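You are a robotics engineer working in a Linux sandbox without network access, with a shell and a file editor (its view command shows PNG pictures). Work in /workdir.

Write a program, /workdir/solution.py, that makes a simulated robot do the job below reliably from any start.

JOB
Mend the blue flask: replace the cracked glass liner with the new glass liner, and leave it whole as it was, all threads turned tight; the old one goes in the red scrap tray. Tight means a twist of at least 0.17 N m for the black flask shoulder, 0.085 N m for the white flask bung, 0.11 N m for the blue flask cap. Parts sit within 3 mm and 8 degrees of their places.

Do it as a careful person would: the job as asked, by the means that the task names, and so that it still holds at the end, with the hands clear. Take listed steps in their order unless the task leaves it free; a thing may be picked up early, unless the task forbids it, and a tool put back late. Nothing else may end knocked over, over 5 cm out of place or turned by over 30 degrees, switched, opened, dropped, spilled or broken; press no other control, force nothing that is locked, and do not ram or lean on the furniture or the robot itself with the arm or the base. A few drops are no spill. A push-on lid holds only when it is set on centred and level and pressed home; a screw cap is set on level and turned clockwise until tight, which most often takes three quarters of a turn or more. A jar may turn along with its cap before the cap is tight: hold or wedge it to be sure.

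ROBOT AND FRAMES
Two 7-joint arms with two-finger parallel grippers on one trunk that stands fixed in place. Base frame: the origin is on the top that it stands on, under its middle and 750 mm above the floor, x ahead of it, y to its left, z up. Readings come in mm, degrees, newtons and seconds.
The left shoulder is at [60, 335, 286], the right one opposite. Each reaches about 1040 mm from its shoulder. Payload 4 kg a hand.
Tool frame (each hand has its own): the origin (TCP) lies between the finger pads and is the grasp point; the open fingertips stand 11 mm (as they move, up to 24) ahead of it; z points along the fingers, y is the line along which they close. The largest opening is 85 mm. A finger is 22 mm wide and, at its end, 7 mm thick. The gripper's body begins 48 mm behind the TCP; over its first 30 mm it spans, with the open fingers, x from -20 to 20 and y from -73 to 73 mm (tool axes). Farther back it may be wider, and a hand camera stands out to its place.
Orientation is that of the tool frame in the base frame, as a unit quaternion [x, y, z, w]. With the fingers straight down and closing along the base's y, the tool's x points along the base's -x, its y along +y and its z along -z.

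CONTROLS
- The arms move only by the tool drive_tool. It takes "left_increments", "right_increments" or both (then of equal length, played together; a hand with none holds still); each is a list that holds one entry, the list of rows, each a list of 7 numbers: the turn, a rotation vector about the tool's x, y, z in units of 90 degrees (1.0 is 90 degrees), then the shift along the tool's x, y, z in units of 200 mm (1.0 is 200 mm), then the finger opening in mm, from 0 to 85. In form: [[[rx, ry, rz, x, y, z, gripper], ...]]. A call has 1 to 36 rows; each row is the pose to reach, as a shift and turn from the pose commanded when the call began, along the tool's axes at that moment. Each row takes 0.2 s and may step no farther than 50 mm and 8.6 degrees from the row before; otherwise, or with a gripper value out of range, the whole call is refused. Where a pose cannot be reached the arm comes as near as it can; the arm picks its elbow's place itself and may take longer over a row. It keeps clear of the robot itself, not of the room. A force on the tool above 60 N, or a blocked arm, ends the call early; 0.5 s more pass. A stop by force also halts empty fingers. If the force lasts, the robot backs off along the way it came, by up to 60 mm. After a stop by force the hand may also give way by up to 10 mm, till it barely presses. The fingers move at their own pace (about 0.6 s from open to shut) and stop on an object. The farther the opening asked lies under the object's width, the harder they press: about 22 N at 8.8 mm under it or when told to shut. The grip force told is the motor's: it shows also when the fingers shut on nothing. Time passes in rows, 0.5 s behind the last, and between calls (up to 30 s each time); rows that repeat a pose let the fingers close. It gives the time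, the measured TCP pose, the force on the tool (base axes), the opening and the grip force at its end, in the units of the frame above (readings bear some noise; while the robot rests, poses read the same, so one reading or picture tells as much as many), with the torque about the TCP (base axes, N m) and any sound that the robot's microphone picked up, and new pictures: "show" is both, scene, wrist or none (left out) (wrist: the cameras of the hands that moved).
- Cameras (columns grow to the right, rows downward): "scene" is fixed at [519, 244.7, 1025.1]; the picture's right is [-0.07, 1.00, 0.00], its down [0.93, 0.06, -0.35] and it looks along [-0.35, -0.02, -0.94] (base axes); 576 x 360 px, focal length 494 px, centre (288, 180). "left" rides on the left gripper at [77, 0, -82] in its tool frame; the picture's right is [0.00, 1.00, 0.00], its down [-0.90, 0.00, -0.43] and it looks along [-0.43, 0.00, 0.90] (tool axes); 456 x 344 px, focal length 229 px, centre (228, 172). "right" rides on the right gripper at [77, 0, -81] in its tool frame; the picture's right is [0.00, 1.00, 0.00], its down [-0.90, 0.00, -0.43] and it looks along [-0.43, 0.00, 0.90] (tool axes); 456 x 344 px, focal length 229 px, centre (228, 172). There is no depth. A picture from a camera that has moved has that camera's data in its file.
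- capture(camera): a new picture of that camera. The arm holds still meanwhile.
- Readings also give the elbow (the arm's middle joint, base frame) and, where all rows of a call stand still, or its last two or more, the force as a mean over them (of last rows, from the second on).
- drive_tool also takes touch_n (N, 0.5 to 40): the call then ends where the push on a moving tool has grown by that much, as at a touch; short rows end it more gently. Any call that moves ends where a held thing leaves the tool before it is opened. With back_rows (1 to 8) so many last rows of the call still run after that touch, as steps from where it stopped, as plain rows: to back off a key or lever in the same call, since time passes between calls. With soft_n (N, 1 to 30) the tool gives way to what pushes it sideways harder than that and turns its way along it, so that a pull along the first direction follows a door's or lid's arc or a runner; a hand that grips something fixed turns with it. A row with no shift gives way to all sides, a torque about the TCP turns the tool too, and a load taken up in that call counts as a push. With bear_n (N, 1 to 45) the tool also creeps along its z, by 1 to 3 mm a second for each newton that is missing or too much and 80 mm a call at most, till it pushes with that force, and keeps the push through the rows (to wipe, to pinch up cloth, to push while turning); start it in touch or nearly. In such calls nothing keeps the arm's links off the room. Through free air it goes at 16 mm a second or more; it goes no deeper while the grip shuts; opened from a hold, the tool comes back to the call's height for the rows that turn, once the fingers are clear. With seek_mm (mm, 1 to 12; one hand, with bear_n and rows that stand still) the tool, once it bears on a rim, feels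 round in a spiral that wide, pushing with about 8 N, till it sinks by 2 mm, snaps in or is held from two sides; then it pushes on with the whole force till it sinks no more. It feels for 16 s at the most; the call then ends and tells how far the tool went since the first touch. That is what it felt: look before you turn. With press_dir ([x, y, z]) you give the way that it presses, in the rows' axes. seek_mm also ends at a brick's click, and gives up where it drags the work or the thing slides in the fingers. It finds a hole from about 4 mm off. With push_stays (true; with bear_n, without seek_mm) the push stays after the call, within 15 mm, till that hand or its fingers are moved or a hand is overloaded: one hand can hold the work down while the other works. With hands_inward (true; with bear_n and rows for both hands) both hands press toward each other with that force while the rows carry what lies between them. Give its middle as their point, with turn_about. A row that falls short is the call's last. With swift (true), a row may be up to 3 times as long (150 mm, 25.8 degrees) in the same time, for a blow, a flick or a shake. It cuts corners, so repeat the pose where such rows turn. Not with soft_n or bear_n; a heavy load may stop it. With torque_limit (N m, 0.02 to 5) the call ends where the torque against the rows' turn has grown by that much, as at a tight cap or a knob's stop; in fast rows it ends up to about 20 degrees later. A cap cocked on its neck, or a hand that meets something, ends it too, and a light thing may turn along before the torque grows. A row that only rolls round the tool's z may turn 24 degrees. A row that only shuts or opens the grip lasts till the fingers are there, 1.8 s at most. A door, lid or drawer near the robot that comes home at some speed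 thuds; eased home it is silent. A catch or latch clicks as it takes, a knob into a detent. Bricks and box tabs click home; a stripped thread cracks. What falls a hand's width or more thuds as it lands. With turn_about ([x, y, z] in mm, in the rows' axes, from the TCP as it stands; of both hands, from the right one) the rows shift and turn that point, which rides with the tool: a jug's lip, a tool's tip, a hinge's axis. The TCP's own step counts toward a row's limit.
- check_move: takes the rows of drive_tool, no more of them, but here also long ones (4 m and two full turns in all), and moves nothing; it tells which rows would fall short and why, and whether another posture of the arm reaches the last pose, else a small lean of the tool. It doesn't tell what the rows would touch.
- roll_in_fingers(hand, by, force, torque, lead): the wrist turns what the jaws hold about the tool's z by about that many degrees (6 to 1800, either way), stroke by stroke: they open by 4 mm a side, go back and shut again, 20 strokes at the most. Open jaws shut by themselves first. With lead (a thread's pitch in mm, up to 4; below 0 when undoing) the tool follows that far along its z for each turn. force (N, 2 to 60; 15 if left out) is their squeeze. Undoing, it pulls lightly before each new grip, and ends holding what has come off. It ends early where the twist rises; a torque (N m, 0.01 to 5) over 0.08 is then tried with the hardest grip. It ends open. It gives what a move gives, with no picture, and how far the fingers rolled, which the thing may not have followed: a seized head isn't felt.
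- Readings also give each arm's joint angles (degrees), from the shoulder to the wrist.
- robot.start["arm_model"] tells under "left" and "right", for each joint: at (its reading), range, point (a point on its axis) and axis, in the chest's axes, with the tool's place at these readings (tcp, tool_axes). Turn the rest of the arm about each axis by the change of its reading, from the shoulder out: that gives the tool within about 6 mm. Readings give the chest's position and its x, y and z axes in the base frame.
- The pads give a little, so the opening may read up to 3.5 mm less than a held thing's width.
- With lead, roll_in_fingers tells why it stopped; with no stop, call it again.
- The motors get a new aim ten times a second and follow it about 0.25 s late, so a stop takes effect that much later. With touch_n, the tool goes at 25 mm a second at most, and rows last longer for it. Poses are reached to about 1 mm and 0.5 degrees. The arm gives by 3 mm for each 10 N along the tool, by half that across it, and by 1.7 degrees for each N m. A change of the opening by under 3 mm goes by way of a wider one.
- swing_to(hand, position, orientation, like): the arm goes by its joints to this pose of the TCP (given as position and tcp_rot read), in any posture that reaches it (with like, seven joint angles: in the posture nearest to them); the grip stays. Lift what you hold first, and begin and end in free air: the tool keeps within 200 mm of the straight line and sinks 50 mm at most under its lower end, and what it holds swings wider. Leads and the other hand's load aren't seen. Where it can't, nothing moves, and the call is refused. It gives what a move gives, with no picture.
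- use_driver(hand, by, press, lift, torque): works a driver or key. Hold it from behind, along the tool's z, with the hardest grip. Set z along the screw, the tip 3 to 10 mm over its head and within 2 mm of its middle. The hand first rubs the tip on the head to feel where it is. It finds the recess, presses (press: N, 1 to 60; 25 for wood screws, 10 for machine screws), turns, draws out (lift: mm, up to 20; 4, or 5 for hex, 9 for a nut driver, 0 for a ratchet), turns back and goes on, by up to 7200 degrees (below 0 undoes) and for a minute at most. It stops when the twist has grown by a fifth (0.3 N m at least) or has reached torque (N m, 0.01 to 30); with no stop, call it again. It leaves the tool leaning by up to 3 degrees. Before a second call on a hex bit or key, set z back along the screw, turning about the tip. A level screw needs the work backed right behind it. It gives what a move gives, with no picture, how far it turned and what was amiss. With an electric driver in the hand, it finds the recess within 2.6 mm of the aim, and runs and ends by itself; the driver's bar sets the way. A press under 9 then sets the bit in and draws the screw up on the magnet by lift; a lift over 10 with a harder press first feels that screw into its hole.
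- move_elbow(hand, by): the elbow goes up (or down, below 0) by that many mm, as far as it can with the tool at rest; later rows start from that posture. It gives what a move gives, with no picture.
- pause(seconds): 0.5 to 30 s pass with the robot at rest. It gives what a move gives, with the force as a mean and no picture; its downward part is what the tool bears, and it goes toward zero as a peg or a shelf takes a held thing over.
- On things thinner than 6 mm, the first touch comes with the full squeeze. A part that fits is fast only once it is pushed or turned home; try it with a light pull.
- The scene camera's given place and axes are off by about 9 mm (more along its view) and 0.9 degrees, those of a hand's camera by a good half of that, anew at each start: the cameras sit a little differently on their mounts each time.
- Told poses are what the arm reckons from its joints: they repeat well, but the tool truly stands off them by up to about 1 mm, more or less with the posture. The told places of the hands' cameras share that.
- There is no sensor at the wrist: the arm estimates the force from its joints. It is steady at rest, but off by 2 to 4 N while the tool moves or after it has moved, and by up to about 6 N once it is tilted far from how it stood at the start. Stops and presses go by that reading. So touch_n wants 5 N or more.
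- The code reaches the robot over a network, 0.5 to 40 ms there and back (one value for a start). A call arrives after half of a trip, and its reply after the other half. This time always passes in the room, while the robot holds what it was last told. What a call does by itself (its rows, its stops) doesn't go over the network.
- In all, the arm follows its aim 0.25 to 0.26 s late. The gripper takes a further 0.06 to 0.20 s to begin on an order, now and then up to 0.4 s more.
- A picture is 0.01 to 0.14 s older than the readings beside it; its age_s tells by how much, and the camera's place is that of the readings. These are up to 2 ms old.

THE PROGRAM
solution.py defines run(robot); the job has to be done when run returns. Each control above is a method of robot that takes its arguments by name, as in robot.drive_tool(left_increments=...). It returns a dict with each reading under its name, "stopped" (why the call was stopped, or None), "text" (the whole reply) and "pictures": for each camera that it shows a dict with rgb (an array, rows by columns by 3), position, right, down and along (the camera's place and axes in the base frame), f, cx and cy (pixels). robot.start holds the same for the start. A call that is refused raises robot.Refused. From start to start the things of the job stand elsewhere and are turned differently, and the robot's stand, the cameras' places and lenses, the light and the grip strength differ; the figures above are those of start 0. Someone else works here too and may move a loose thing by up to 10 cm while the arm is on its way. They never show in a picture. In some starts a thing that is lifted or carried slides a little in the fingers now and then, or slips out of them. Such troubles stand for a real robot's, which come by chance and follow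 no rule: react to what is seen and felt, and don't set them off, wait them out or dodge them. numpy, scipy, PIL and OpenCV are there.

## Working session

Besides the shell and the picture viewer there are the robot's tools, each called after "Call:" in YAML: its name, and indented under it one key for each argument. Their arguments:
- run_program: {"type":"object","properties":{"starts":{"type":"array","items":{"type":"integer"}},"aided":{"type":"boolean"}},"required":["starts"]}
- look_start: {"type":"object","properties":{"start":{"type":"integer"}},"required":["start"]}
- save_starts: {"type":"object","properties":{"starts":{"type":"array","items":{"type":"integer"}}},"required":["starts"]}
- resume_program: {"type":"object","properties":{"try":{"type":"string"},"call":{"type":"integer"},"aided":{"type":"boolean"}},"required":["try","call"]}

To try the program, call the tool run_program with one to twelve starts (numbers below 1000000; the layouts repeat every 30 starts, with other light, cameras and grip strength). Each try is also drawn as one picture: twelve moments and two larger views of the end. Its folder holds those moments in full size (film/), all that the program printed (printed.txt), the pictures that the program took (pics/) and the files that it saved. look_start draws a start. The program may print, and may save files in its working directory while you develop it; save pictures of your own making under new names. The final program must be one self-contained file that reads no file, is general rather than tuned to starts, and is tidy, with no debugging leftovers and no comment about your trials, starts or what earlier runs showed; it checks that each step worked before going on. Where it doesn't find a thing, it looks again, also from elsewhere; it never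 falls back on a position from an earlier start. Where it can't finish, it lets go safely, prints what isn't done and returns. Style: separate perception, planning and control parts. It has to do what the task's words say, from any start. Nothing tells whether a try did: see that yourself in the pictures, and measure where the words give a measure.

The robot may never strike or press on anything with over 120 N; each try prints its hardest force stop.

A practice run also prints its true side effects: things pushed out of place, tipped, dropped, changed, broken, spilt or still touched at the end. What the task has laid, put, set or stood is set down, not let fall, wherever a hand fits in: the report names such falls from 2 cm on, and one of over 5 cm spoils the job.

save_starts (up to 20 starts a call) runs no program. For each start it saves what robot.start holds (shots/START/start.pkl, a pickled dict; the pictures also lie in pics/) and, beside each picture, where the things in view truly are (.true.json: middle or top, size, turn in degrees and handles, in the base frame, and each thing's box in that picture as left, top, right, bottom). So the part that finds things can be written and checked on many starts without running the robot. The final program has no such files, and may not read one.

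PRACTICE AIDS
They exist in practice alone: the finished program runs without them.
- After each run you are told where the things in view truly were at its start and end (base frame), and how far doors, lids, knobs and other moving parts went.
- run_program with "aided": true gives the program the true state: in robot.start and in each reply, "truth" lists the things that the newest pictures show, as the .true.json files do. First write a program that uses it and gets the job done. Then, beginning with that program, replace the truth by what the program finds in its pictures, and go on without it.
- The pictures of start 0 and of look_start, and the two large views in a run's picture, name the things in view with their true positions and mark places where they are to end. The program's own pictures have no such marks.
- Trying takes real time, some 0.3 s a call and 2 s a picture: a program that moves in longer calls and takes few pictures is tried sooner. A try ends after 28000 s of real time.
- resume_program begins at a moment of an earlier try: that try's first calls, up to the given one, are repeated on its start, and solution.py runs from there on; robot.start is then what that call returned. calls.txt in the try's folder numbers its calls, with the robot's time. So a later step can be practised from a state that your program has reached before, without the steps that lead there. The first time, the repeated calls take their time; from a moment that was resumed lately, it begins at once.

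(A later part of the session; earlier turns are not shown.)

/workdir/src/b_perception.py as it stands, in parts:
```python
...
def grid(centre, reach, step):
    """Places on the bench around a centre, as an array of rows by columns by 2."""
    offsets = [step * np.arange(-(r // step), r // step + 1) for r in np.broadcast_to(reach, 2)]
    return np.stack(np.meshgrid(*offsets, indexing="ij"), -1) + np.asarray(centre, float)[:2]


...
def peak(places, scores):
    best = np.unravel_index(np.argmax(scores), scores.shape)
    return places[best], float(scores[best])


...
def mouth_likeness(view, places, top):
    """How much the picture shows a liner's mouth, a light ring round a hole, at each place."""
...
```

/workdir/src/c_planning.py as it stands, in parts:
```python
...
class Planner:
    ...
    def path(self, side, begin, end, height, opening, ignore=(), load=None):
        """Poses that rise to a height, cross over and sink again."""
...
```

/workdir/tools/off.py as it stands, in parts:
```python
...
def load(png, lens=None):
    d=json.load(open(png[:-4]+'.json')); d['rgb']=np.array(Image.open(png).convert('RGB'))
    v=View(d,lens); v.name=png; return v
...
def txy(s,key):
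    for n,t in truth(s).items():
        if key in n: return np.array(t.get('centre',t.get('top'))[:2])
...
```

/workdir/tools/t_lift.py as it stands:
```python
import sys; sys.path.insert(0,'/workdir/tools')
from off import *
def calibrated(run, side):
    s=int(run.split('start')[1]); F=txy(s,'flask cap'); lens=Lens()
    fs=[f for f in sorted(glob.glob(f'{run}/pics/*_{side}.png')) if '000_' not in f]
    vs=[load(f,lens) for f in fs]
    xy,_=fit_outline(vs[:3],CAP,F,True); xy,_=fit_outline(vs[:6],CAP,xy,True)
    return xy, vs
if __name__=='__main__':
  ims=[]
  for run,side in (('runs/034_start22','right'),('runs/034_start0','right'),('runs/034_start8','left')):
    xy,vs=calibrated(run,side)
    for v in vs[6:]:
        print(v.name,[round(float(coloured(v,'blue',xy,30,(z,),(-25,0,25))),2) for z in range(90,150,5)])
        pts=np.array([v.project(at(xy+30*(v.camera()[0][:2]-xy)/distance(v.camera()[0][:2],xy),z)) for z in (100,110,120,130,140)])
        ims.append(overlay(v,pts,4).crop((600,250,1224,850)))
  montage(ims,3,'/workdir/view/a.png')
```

View /workdir/view/m.png

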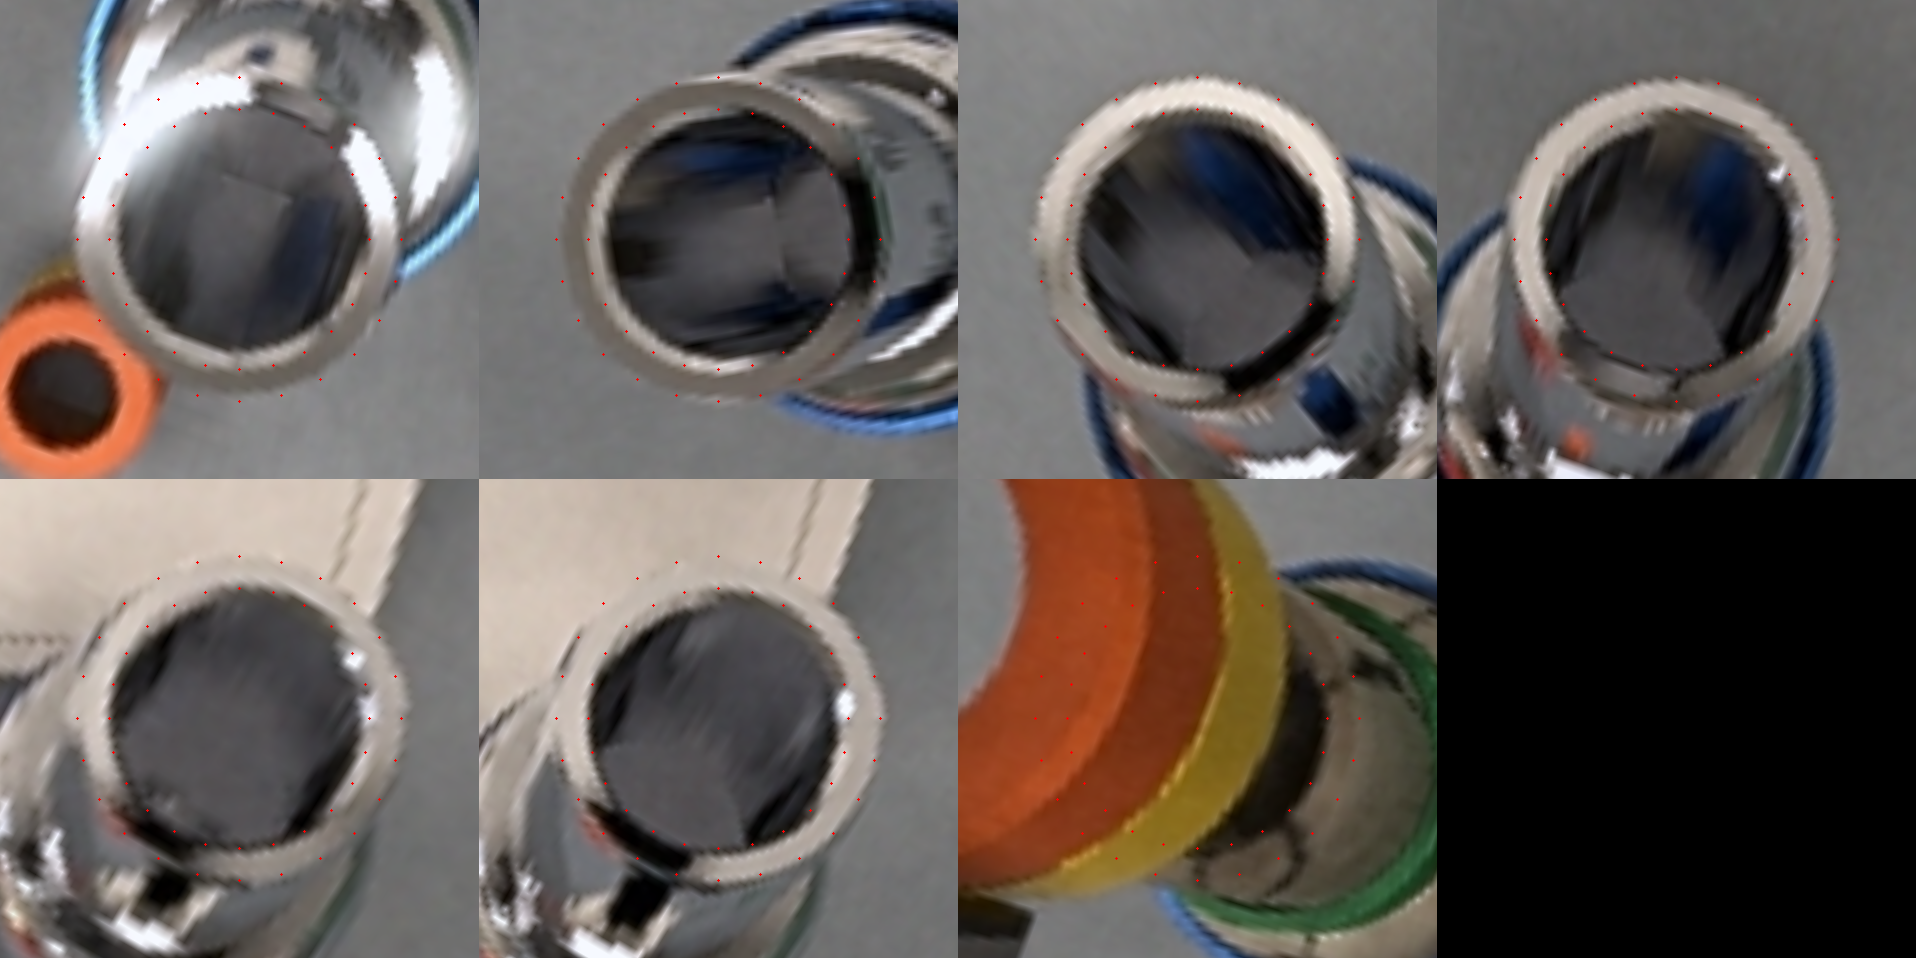

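```bash
cd /workdir && cat > tools/t_rep.py <<'E'
import sys; sys.path.insert(0,'/workdir/tools')
from t_lift import *
import off
xy,vs=calibrated('runs/035_start8','left'); lens=vs[0].lens
fs=sorted(glob.glob('runs/046_start8/pics/*_left.png'))[-20:][1:8:2]
sets=[([load(f,lens) for f in fs]+[v for v in vs if v.name.endswith('164_left.png')],166.,np.array([175.,649]))]
sets.append(([v for v in vs if v.name[-12:-9] in('141','143')],150.,np.array([58.,685])))
xy,vs=calibrated('runs/035_start22','left')
sets.append(([v for v in vs if v.name[-12:-9] in('158','160')],150.,txy(22,'new glass')))
xy,vs=calibrated('runs/035_start0','left')
sets.append(([v for v in vs if v.name[-12:-9] in('172','176')],150.,txy(0,'new glass')))
for mi,no in ((13,16.2),(12.6,16.2),(12.3,16.2),(12.3,16.0),(12.0,16.0),(12.3,16.5)):
    off.MOUTH_RADIUS, off.NECK_RADIUS = mi,no
    print(mi,no)
    for views,z,c in sets:
        out=[]
        for v in views:
            places=grid(c,33.0,0.25); near=np.linalg.norm(places-c,axis=-1)<=8
            p,l=peak(places,off.mouth_likeness(v,places,z)*near); out.append(f'{p-c} {l:.2f}')
        print('   ',' | '.join(out))
E
python tools/t_rep.py
```

```text
13 16.2
    [-1.  -0.5] 0.58 | [-0.25  2.  ] 0.62 | [ 0.5  -0.25] 0.72 | [ 1. -1.] 0.76 | [1.25 1.5 ] 0.59
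    [ 1. -1.] 0.59 | [ 1. -1.] 0.61
    [ 1.25 -3.25] 0.60 | [ 0.25 -2.25] 0.62
    [ 1.   -0.25] 0.58 | [1.25 0.5 ] 0.54
12.6 16.2
    [-1.  -0.5] 0.64 | [0. 1.] 0.60 | [ 0.75 -0.25] 0.71 | [ 1.25 -1.  ] 0.75 | [0.75 0.75] 0.59
    [ 1. -1.] 0.59 | [ 1. -1.] 0.61
    [ 1.25 -3.  ] 0.58 | [ 0.25 -2.25] 0.67
    [ 1.   -0.25] 0.65 | [1.5 0.5] 0.60
12.3 16.2
    [-0.75 -0.5 ] 0.66 | [0.   0.75] 0.61 | [ 0.75 -0.25] 0.69 | [ 1.25 -1.  ] 0.72 | [0.5  0.25] 0.59
    [ 1.25 -1.  ] 0.56 | [ 1. -1.] 0.58
    [ 0.75 -2.  ] 0.54 | [ 0.25 -2.25] 0.67
    [ 1.   -0.25] 0.67 | [1.5 0.5] 0.64
12.3 16.0
    [-0.75 -0.5 ] 0.66 | [0.   0.75] 0.62 | [ 0.75 -0.25] 0.69 | [ 1.25 -1.  ] 0.72 | [0.75 0.5 ] 0.59
    [ 1.25 -1.  ] 0.57 | [ 1.   -0.75] 0.59
    [ 1.  -2.5] 0.54 | [ 0.25 -2.25] 0.67
    [ 1.   -0.25] 0.67 | [1.5 0.5] 0.63
12.0 16.0
    [-0.75 -0.5 ] 0.66 | [0.  0.5] 0.61 | [ 0.75 -0.25] 0.66 | [ 1.25 -1.  ] 0.68 | [0.75 0.25] 0.57
    [ 1.25 -1.  ] 0.52 | [ 0.75 -0.75] 0.55
    [ 0.5 -1.5] 0.52 | [ 0.25 -2.25] 0.63
    [ 1.   -0.25] 0.65 | [1.5 0.5] 0.64
12.3 16.5
    [-1.   -0.25] 0.64 | [0.   0.75] 0.60 | [ 0.75 -0.25] 0.68 | [ 1.25 -1.  ] 0.72 | [0.5 0.5] 0.59
    [ 1. -1.] 0.55 | [ 0.75 -1.  ] 0.57
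    [ 0.75 -2.  ] 0.54 | [ 0.25 -2.25] 0.67
    [ 1.   -0.25] 0.66 | [1.25 0.5 ] 0.64
```

```bash
cd /workdir && wc -l src/* && cat src/a_base.py src/b_perception.py
```

```text
  122 src/a_base.py
  335 src/b_perception.py
  289 src/c_planning.py
  232 src/d_control.py
  104 src/e_search.py
  292 src/f_job.py
 1374 total
"""Mend the vacuum flask: swap its cracked glass liner for the new one.

The shoulder is unscrewed together with the bung and the cap that sit tight on
it, the three rings are laid aside, the liners are exchanged, and everything
goes back in reverse order.  Lengths are in mm, angles in degrees.
"""
import math
from collections import namedtuple

import cv2
import numpy as np
from scipy import ndimage, optimize
from scipy.spatial import cKDTree
from scipy.spatial.transform import Rotation

# ----------------------------------------------------------------------------
# The parts
# ----------------------------------------------------------------------------

# An upright round part: its colour, its radius and that of its bore, the
# heights of its foot and top, its taper and the bevel of its top edge.
Drum = namedtuple("Drum", "colour radius bore foot top taper bevel", defaults=(0.0, 0.0))

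# The room that something takes up on the bench.
Post = namedtuple("Post", "xy radius top")

# The parts as they sit in the whole flask, which stands in its holder.
CAP = Drum("blue", 30.0, 0.0, 147.0, 195.0, 1.5, 2.5)
SHOULDER = Drum("black", 32.0, 0.0, 120.0, 147.0)
CASE = Drum("blue", 30.0, 27.5, 40.0, 130.0)
LIP_SEAL = Drum("orange", 20.0, 13.0, 158.0, 169.0)
CENTRING_RING = Drum("yellow", 20.0, 17.0, 148.0, 158.0)
BUFFER_RING = Drum("green", 20.0, 17.0, 139.0, 148.0)

LINER_RADIUS, LINER_BODY, LINER_HEIGHT, LINER_SEAT = 26.5, 127.0, 150.0, 16.0
NECK_RADIUS, MOUTH_RADIUS = 16.2, 13.0
NECK_TOP = LINER_SEAT + LINER_HEIGHT
TRAY_RIM, TRAY_FLOOR = 35.0, 4.0

# What the hand carries as one piece: the part by which it is seen, the height of
# its foot in the flask, its radius, how far that foot hangs under the TCP, the
# range of its width between the shut fingers, and the opening that passes over it.
Load = namedtuple("Load", "name drum seat radius hang widths opening")
TOP = Load("the flask's top", CAP, SHOULDER.foot, 33.0, 52.0, (56.0, 63.0), 80.0)
SEALS = Load("the pair of upper rings", LIP_SEAL, CENTRING_RING.foot, 20.0, 24.0, (36.0, 42.0), 56.0)
BUFFER = Load("the buffer ring", BUFFER_RING, BUFFER_RING.foot, 28.0, 25.5, (5.0, 27.0), 56.0)
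OLD_LINER = Load("the cracked liner", None, LINER_SEAT, LINER_RADIUS, 151.0, (30.0, 36.0), 56.0)
NEW_LINER = OLD_LINER._replace(name="the new liner")
FLASK, TRAY = "the flask", "the scrap tray"


def lowered(drum, by):
    """The same part, standing so much lower."""
    return drum._replace(foot=drum.foot - by, top=drum.top - by)


def height_of(load):
    return load.drum.top - load.seat if load.drum else LINER_HEIGHT


def flask_posts(xy, top):
    """The holder's plate and collar, and what stands in it up to a height."""
    return [Post(xy, 72.0, 12.0), Post(xy, 42.0, CASE.foot), Post(xy, SHOULDER.radius, top)]


def posts_of(load, xy):
    """The room that a load takes up where it is set down."""
    if load.drum:
        return [Post(xy, load.radius, height_of(load))]
    return [Post(xy, LINER_RADIUS, LINER_BODY + TRAY_FLOOR), Post(xy, NECK_RADIUS, LINER_HEIGHT + TRAY_FLOOR)]


class Failure(Exception):
    """A step could not be done."""


class Slipped(Failure):
    """What the hand carried has left it."""


# ----------------------------------------------------------------------------
# Geometry
# ----------------------------------------------------------------------------

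UP = np.array([0.0, 0.0, 1.0])

# A place of the TCP.  The hand camera looks toward `yaw`; `lean` tips the
# fingers that way, about the line along which they close.
Pose = namedtuple("Pose", "point yaw lean", defaults=(0.0,))


def at(xy, z):
    return np.array([xy[0], xy[1], z], float)


def heading(angle):
    return np.array([math.cos(math.radians(angle)), math.sin(math.radians(angle))])


def bearing(vector):
    return math.degrees(math.atan2(vector[1], vector[0]))


def wrapped(angle):
    return (angle + 180.0) % 360.0 - 180.0


def distance(a, b):
    return float(np.linalg.norm(np.asarray(a, float) - np.asarray(b, float)))


def attitude(yaw, lean=0.0):
    """The tool's axes (as columns) for fingers that point down."""
    turn = Rotation.from_euler("ZY", [yaw, -lean], degrees=True).as_matrix()
    return turn @ np.diag([-1.0, 1.0, -1.0])


def turn_between(a, b):
    """The rotation vector from axes a to axes b, in the axes a."""
    return Rotation.from_matrix(a.T @ b).as_rotvec(degrees=True)


# ----------------------------------------------------------------------------
# Perception
# ----------------------------------------------------------------------------

# Hue, its tolerance and the least saturation of the coloured parts.
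PAINTS = {"red": (2.0, 9.0, 0.40), "orange": (21.0, 10.0, 0.42), "yellow": (45.0, 12.0, 0.42),
          "green": (130.0, 35.0, 0.25), "blue": (213.0, 28.0, 0.32)}
# How far a hand camera may sit off its told place: shifts, then turns.
MOUNT_PLAY = np.array([3.5, 3.5, 9.0, 0.4, 0.4, 0.4])


class Lens:
    """How a hand camera truly sits: a shift and a turn in its own axes."""

    def __init__(self):
        self.error = np.zeros(6)


class View:
    """A picture and the camera that took it."""

    def __init__(self, picture, lens=None):
        self.rgb = balanced(np.asarray(picture["rgb"], np.float32))
        self.lens = lens or Lens()
        self.told_place = np.array(picture["position"], float)
        self.told_axes = Rotation.from_matrix(np.array(
            [picture["right"], picture["down"], picture["along"]], float).T).as_matrix()
        self.focal = picture["f"]
        self.centre = np.array([picture["cx"], picture["cy"]]) - 0.5
        self.shades = {}

    def camera(self, error=None):
        error = self.lens.error if error is None else error
        turn = Rotation.from_rotvec(error[3:], degrees=True).as_matrix()
        return self.told_place + self.told_axes @ error[:3], self.told_axes @ turn

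    def project(self, points, error=None):
        place, axes = self.camera(error)
        local = (np.asarray(points, float) - place) @ axes
        depth = np.where(local[..., 2:] > 1.0, local[..., 2:], np.nan)
        return self.centre + self.focal * local[..., :2] / depth

    def sample(self, image, points):
        """The image's values where the points show in it; NaN outside the picture."""
        return picked(image, self.project(points))

    def shade(self, colour):
        """For each pixel, from 0 to 1, how well it has a colour."""
        if colour not in self.shades:
            self.shades[colour] = shade_of(self.rgb, colour).astype(np.float32)
        return self.shades[colour]


def picked(image, pixels):
    columns, rows = np.nan_to_num(pixels, nan=-9.0).reshape(-1, 2).T
    return ndimage.map_coordinates(image, [rows, columns], order=1, cval=np.nan).reshape(pixels.shape[:-1])


def ramp(values, low, high):
    return np.clip((values - low) / (high - low), 0.0, 1.0)


def balanced(rgb):
    """The picture without its colour cast, going by its greyish pixels."""
    most, least = rgb.max(-1), rgb.min(-1)
    grey = rgb[(most > 50.0) & (most < 215.0) & (least > 0.68 * most)]
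    if len(grey) < 500:
        return rgb
    return (rgb / np.median(grey / grey.mean(1, keepdims=True), 0)).clip(0, 255).astype(np.float32)


def shade_of(rgb, colour):
    hue, _, value = np.moveaxis(cv2.cvtColor(rgb, cv2.COLOR_RGB2HSV), -1, 0)
    saturation = np.ptp(rgb, axis=-1) / (value + 10.0)
    if colour == "black":
        return ramp(value, 75.0, 45.0) * ramp(saturation, 0.4, 0.25)
    middle, tolerance, least = PAINTS[colour]
    return (ramp(np.abs(wrapped(hue - middle)), 1.3 * tolerance, 0.8 * tolerance)
            * ramp(saturation, least - 0.08, least + 0.08))


def grid(centre, reach, step):
    """Places on the bench around a centre, as an array of rows by columns by 2."""
    offsets = [step * np.arange(-(r // step), r // step + 1) for r in np.broadcast_to(reach, 2)]
    return np.stack(np.meshgrid(*offsets, indexing="ij"), -1) + np.asarray(centre, float)[:2]


def raised(places, z):
    return np.concatenate([places, np.full(places.shape[:-1] + (1,), float(z))], -1)


def peak(places, scores):
    best = np.unravel_index(np.argmax(scores), scores.shape)
    return places[best], float(scores[best])


def coloured(view, colour, places, radius, heights, angles=(-50, -25, 0, 25, 50)):
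    """The share of a colour on arcs round each place; angles count from the camera's side."""
    toward = view.camera()[0][:2] - places
    toward = toward / (np.linalg.norm(toward, axis=-1, keepdims=True) + 1e-9)
    aside = np.stack([-toward[..., 1], toward[..., 0]], -1)
    shown = [view.sample(view.shade(colour), raised(
        places + radius * (toward * heading(a)[0] + aside * heading(a)[1]), z))
        for z in heights for a in angles]
    return np.nan_to_num(shown).mean(0)


def drum_likeness(view, drum, places):
    """How much the picture shows a part at each place: its colour, and none around it."""
    all_round = range(0, 360, 30)
    face = (drum.radius + drum.bore) / 2 if drum.bore else drum.radius - 7.0
    top = coloured(view, drum.colour, places, face, [drum.top], all_round)
    side = coloured(view, drum.colour, places, drum.radius, [(drum.foot + 3 * drum.top) / 4])
    around = coloured(view, drum.colour, places, 1.3 * drum.radius, [drum.top], range(90, 271, 30))
    return (0.7 * top + 0.3 * side) * (1.0 - around)


def flask_likeness(view, places):
    """How much the picture shows a blue cap, black band and blue case at each place."""
    band = coloured(view, "black", places, SHOULDER.radius, (128, 139), (-50, 0, 50))
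    case = coloured(view, "blue", places, CASE.radius, (55, 80, 100), (-50, 0, 50))
    return drum_likeness(view, CAP, places) * (0.3 + 0.35 * band + 0.35 * case)


def spot_flask(views):
    """The rough place of the whole flask, or None."""
    places = grid((200.0, 50.0), (250.0, 850.0), 6.0)
    place, likeness = peak(places, sum(flask_likeness(view, places) for view in views))
    return place if likeness > 0.2 else None


def outline(view, drum, xy, count=80):
    """A part's silhouette: points relative to its axis, and outward normals in the picture."""
    circle = np.array([heading(angle) for angle in np.arange(0.0, 360.0, 4.0)])
    points = np.vstack([raised(circle * radius, z) for radius, z in (
        (drum.radius, drum.foot), (drum.radius - drum.taper, drum.top - drum.bevel),
        (drum.radius - drum.taper - drum.bevel, drum.top))])
    pixels = view.project(points + at(xy, 0.0))
    if np.isnan(pixels).any():
        return np.zeros((0, 3)), np.zeros((0, 2))
    hull = cv2.convexHull(pixels.astype(np.float32), returnPoints=False)[:, 0]
    hull = np.append(hull, hull[0])
    sides = np.diff(pixels[hull], axis=0)
    marks = np.concatenate([[0.0], np.cumsum(np.linalg.norm(sides, axis=1))])
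    stops = np.linspace(0.0, marks[-1], count, endpoint=False)
    along = sides[np.searchsorted(marks, stops, side="right") - 1]
    return (np.stack([np.interp(stops, marks, column) for column in points[hull].T], 1),
            np.stack([along[:, 1], -along[:, 0]], 1) / np.linalg.norm(along, axis=1, keepdims=True))


def edges(view, drum, xy, reach):
    """Where a part's colour ends near its expected outline: (points, normals, pixels)."""
    points, normals = outline(view, drum, xy)
    steps = np.arange(-reach - 3.0, reach + 3.1, 0.5)
    expected = view.project(points + at(xy, 0.0))
    track = expected[:, None] + steps[:, None] * normals[:, None]
    rgb = np.stack([picked(view.rgb[..., channel], track) for channel in range(3)], -1)
    shade = picked(view.shade(drum.colour), track)
    slope = np.linalg.norm(np.gradient(rgb, axis=1), axis=-1)[:, 6:-6]
    inside, outside = shade[:, 2:-10], np.maximum(shade[:, 9:-3], shade[:, 12:])
    ending = np.nan_to_num(inside - outside) > 0.6
    rows = np.arange(len(points))
    best = np.argmax(np.nan_to_num(slope) * ending, axis=1).clip(1, slope.shape[1] - 2)
    before, middle, after = (slope[rows, best + k] for k in (-1, 0, 1))
    found = ending[rows, best] & (middle > before) & (middle >= after) & (middle > 4.0)
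    between = (after - before)[found] / (4 * middle - 2 * before - 2 * after)[found]
    shift = steps[6:-6][best[found]] + 0.5 * between
    return points[found], normals[found], expected[found] + shift[:, None] * normals[found]


def fit_outline(views, drum, xy, calibrate=False):
    """(xy, the share of the outline that fits).  It can correct the views' lens as well."""
    lens, share = views[0].lens, 0.0
    for reach in (14.0, 8.0, 4.0, 3.0) if calibrate else (7.0, 3.0, 3.0):
        found = [edges(view, drum, xy, reach) for view in views]
        if sum(len(points) for points, _, _ in found) < 12:
            return xy, 0.0

        def misses(values):
            error = values[2:] if calibrate else None
            return np.concatenate([
                ((view.project(points + at(values, 0.0), error) - pixels) * normals).sum(1)
                for view, (points, normals, pixels) in zip(views, found)])

        def cost(values):
            robust = np.log1p((misses(values) / (0.2 * reach)) ** 2) ** 0.5 * np.sign(misses(values))
            return np.append(robust, values[2:] / MOUNT_PLAY if calibrate else [])

        values = optimize.least_squares(cost, np.append(xy, lens.error if calibrate else [])).x
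        xy, share = values[:2], np.sum(np.abs(misses(values)) < 1.2) / (80.0 * len(views))
        if calibrate:
            lens.error = values[2:]
    return xy, float(share)


def locate(views, drum, around, reach):
    """The exact place of a coloured part near a place, or None."""
    places = grid(around, reach, 1.5 if drum.bore else 4.0)
    xy, likeness = peak(places, sum(drum_likeness(view, drum, places) for view in views))
    if likeness < 0.4:
        return None
    xy, share = fit_outline(views, drum, xy)
    return xy if share > 0.3 else None


def mouth_likeness(view, places, top):
    """How much the picture shows a liner's mouth, a light ring round a hole, at each place."""
    step = places[1, 0, 0] - places[0, 0, 0]
    light = view.sample(np.log(view.rgb.mean(-1) + 25.0), raised(places, top))
    slopes = np.nan_to_num([ndimage.gaussian_filter(light, 0.7 / step, order=order) / step
                            for order in ((1, 0), (0, 1))])
    x, y = (slopes / np.hypot(np.hypot(*slopes), 0.05)).astype(np.float32)
    offsets = grid((0.0, 0.0), NECK_RADIUS + 3.0, step)
    radius = np.linalg.norm(offsets, axis=-1)
    u, v = np.moveaxis(offsets, -1, 0) / np.maximum(radius, step)

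    def on_circle(size, *terms):
        weights = np.exp(-0.5 * ((radius - size) / 0.6) ** 2)
        return sum(cv2.filter2D(field, -1, (kernel * weights / weights.sum()).astype(np.float32),
                                borderType=cv2.BORDER_CONSTANT) for field, kernel in terms)

    def edge_on(size):
        return on_circle(size, (x * x - y * y, u * u - v * v), (x * y, 4 * u * v))

    brighter = on_circle(MOUTH_RADIUS, (x, u), (y, v))
    return (edge_on(MOUTH_RADIUS) + edge_on(NECK_RADIUS) + brighter) / 3.0


def spot_liner(views, around, reach, elsewhere, clutter):
    """The rough place of a liner that stands on the open bench, clear of some posts, or None."""
    places = grid(around, reach, 1.0)
    votes = ndimage.uniform_filter(sum(
        ndimage.maximum_filter(ramp(mouth_likeness(view, places, LINER_HEIGHT), 0.3, 0.6), 5)
        for view in views), 3)
    for post in elsewhere:
        votes[np.linalg.norm(places - post.xy, axis=-1) < post.radius + LINER_RADIUS - 5.0] = 0.0
    for _ in range(8):
        place, count = peak(places, votes)
        if count < 1.3:
            break
        near = clutter[np.linalg.norm(clutter[:, :2] - place, axis=1) < 60.0]
        if np.sum((2.0 * near[:, 2]) ** 2 * (near[:, 3] > 60.0)) < 0.5 * math.pi * 60.0 ** 2:
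            return place
        votes[np.linalg.norm(places - place, axis=-1) < 20.0] = 0.0
    return None


def locate_mouth(view, top, around, reach):
    """The exact place of a liner's mouth at a height, or None."""
    places = grid(around, reach + 25.0, 0.25)
    near = np.linalg.norm(places - around, axis=-1) <= reach
    place, likeness = peak(places, mouth_likeness(view, places, top) * near)
    return place if likeness > 0.4 else None


def locate_load(view, load, around, reach):
    """The exact place of a load that stands on the bench, or None."""
    if load.drum:
        return locate([view], lowered(load.drum, load.seat), around, reach)
    return locate_mouth(view, LINER_HEIGHT, around, reach)


def ring_seated(view, ring, axis):
    """Whether a ring shows at its height on the liner's neck."""
    heights = ring.foot + 3.0, ring.top - 3.0
    return coloured(view, ring.colour, axis, ring.radius, heights, (-30, -15, 0, 15, 30)) > 0.4


def tray_floor(views, around, reach):
    """(places, depth): how far each place lies inside the red tray, in mm."""
    places = grid(around, reach, 3.0)
    depth = np.zeros(places.shape[:2])
    for view in views:
        red = cv2.morphologyEx(np.uint8(view.shade("red") > 0.5), cv2.MORPH_OPEN, np.ones((5, 5)))
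        outlines = cv2.findContours(red, cv2.RETR_EXTERNAL, cv2.CHAIN_APPROX_SIMPLE)[0]
        if not outlines:
            continue
        largest = max(map(cv2.contourArea, outlines))
        pieces = [piece for piece in outlines if cv2.contourArea(piece) >= 0.2 * largest]
        whole = cv2.fillConvexPoly(np.zeros(red.shape, np.float32), cv2.convexHull(np.vstack(pieces)), 1.0)
        inside = np.all([view.sample(whole, raised(places, z)) > 0.5 for z in (0.0, TRAY_RIM)], 0)
        if red.sum() > 0.4 * whole.sum():
            depth = np.maximum(depth, 3.0 * ndimage.distance_transform_edt(np.pad(inside, 1))[1:-1, 1:-1])
    return places, depth


def spot_tray(views, around, reach):
    """The place where a liner stands farthest from the tray's walls, or None."""
    places, depth = tray_floor(views, around, reach)
    if depth.max() < LINER_RADIUS + 15.0:
        return None
    return places[depth >= depth.max() - 4.0].mean(0)


def robot_mask(view, capsules):
    """The pixels that the camera's own fingers or other parts of the robot may cover."""
    mask = np.zeros(view.rgb.shape[:2], np.uint8)
    mask[int(0.62 * len(mask)):] = 1
    place, axes = view.camera()
    for begin, end, radius in capsules:
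        for point in np.linspace(begin, end, 20):
            depth = (point - place) @ axes[:, 2]
            if depth > 30.0:
                size = 1.15 * radius * view.focal * distance(point, place) ** 0.5 / depth ** 1.5
                cv2.circle(mask, view.project(point).astype(int).tolist(), int(size), 1, -1)
    return mask > 0


def bare_bench(view, capsules):
    """For each pixel, whether it shows the plain grey bench."""
    smooth = cv2.GaussianBlur(view.rgb, (0, 0), 1.2)
    light = smooth.mean(-1)
    plain = ((np.ptp(smooth, axis=-1) < 0.10 * light + 3.0) & (light > 45.0)
             & (ndimage.morphological_gradient(light, 5) < 0.12 * light + 2.0)
             & ~robot_mask(view, capsules))
    usual = np.median(light[plain]) if plain.any() else 0.0
    return (plain & (light > 0.55 * usual) & (light < 1.45 * usual)).astype(np.float32)


def clutter_of(views, capsules):
    """What stands on the bench or was not seen, as rows of x, y, radius and height.

    A point is empty where the bench or the tray shows through it in two pictures.
    """
    step, levels = 12.0, np.arange(0.0, 300.0, 12.0)
    places = grid((230.0, 0.0), (330.0, 1050.0), step)
    clear = np.zeros(levels.shape + places.shape[:2])
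    for view in views:
        bench = bare_bench(view, capsules)
        low = np.maximum(bench, view.shade("red"))
        clear += [view.sample(low if z > TRAY_RIM else bench, raised(places, z)) > 0.5 for z in levels]
    clear[-1] = 2
    heights = levels[np.argmax(clear >= 2, 0)]
    return np.column_stack([places[heights > 0], np.full(np.sum(heights > 0), step / 2),
                            heights[heights > 0]])
```

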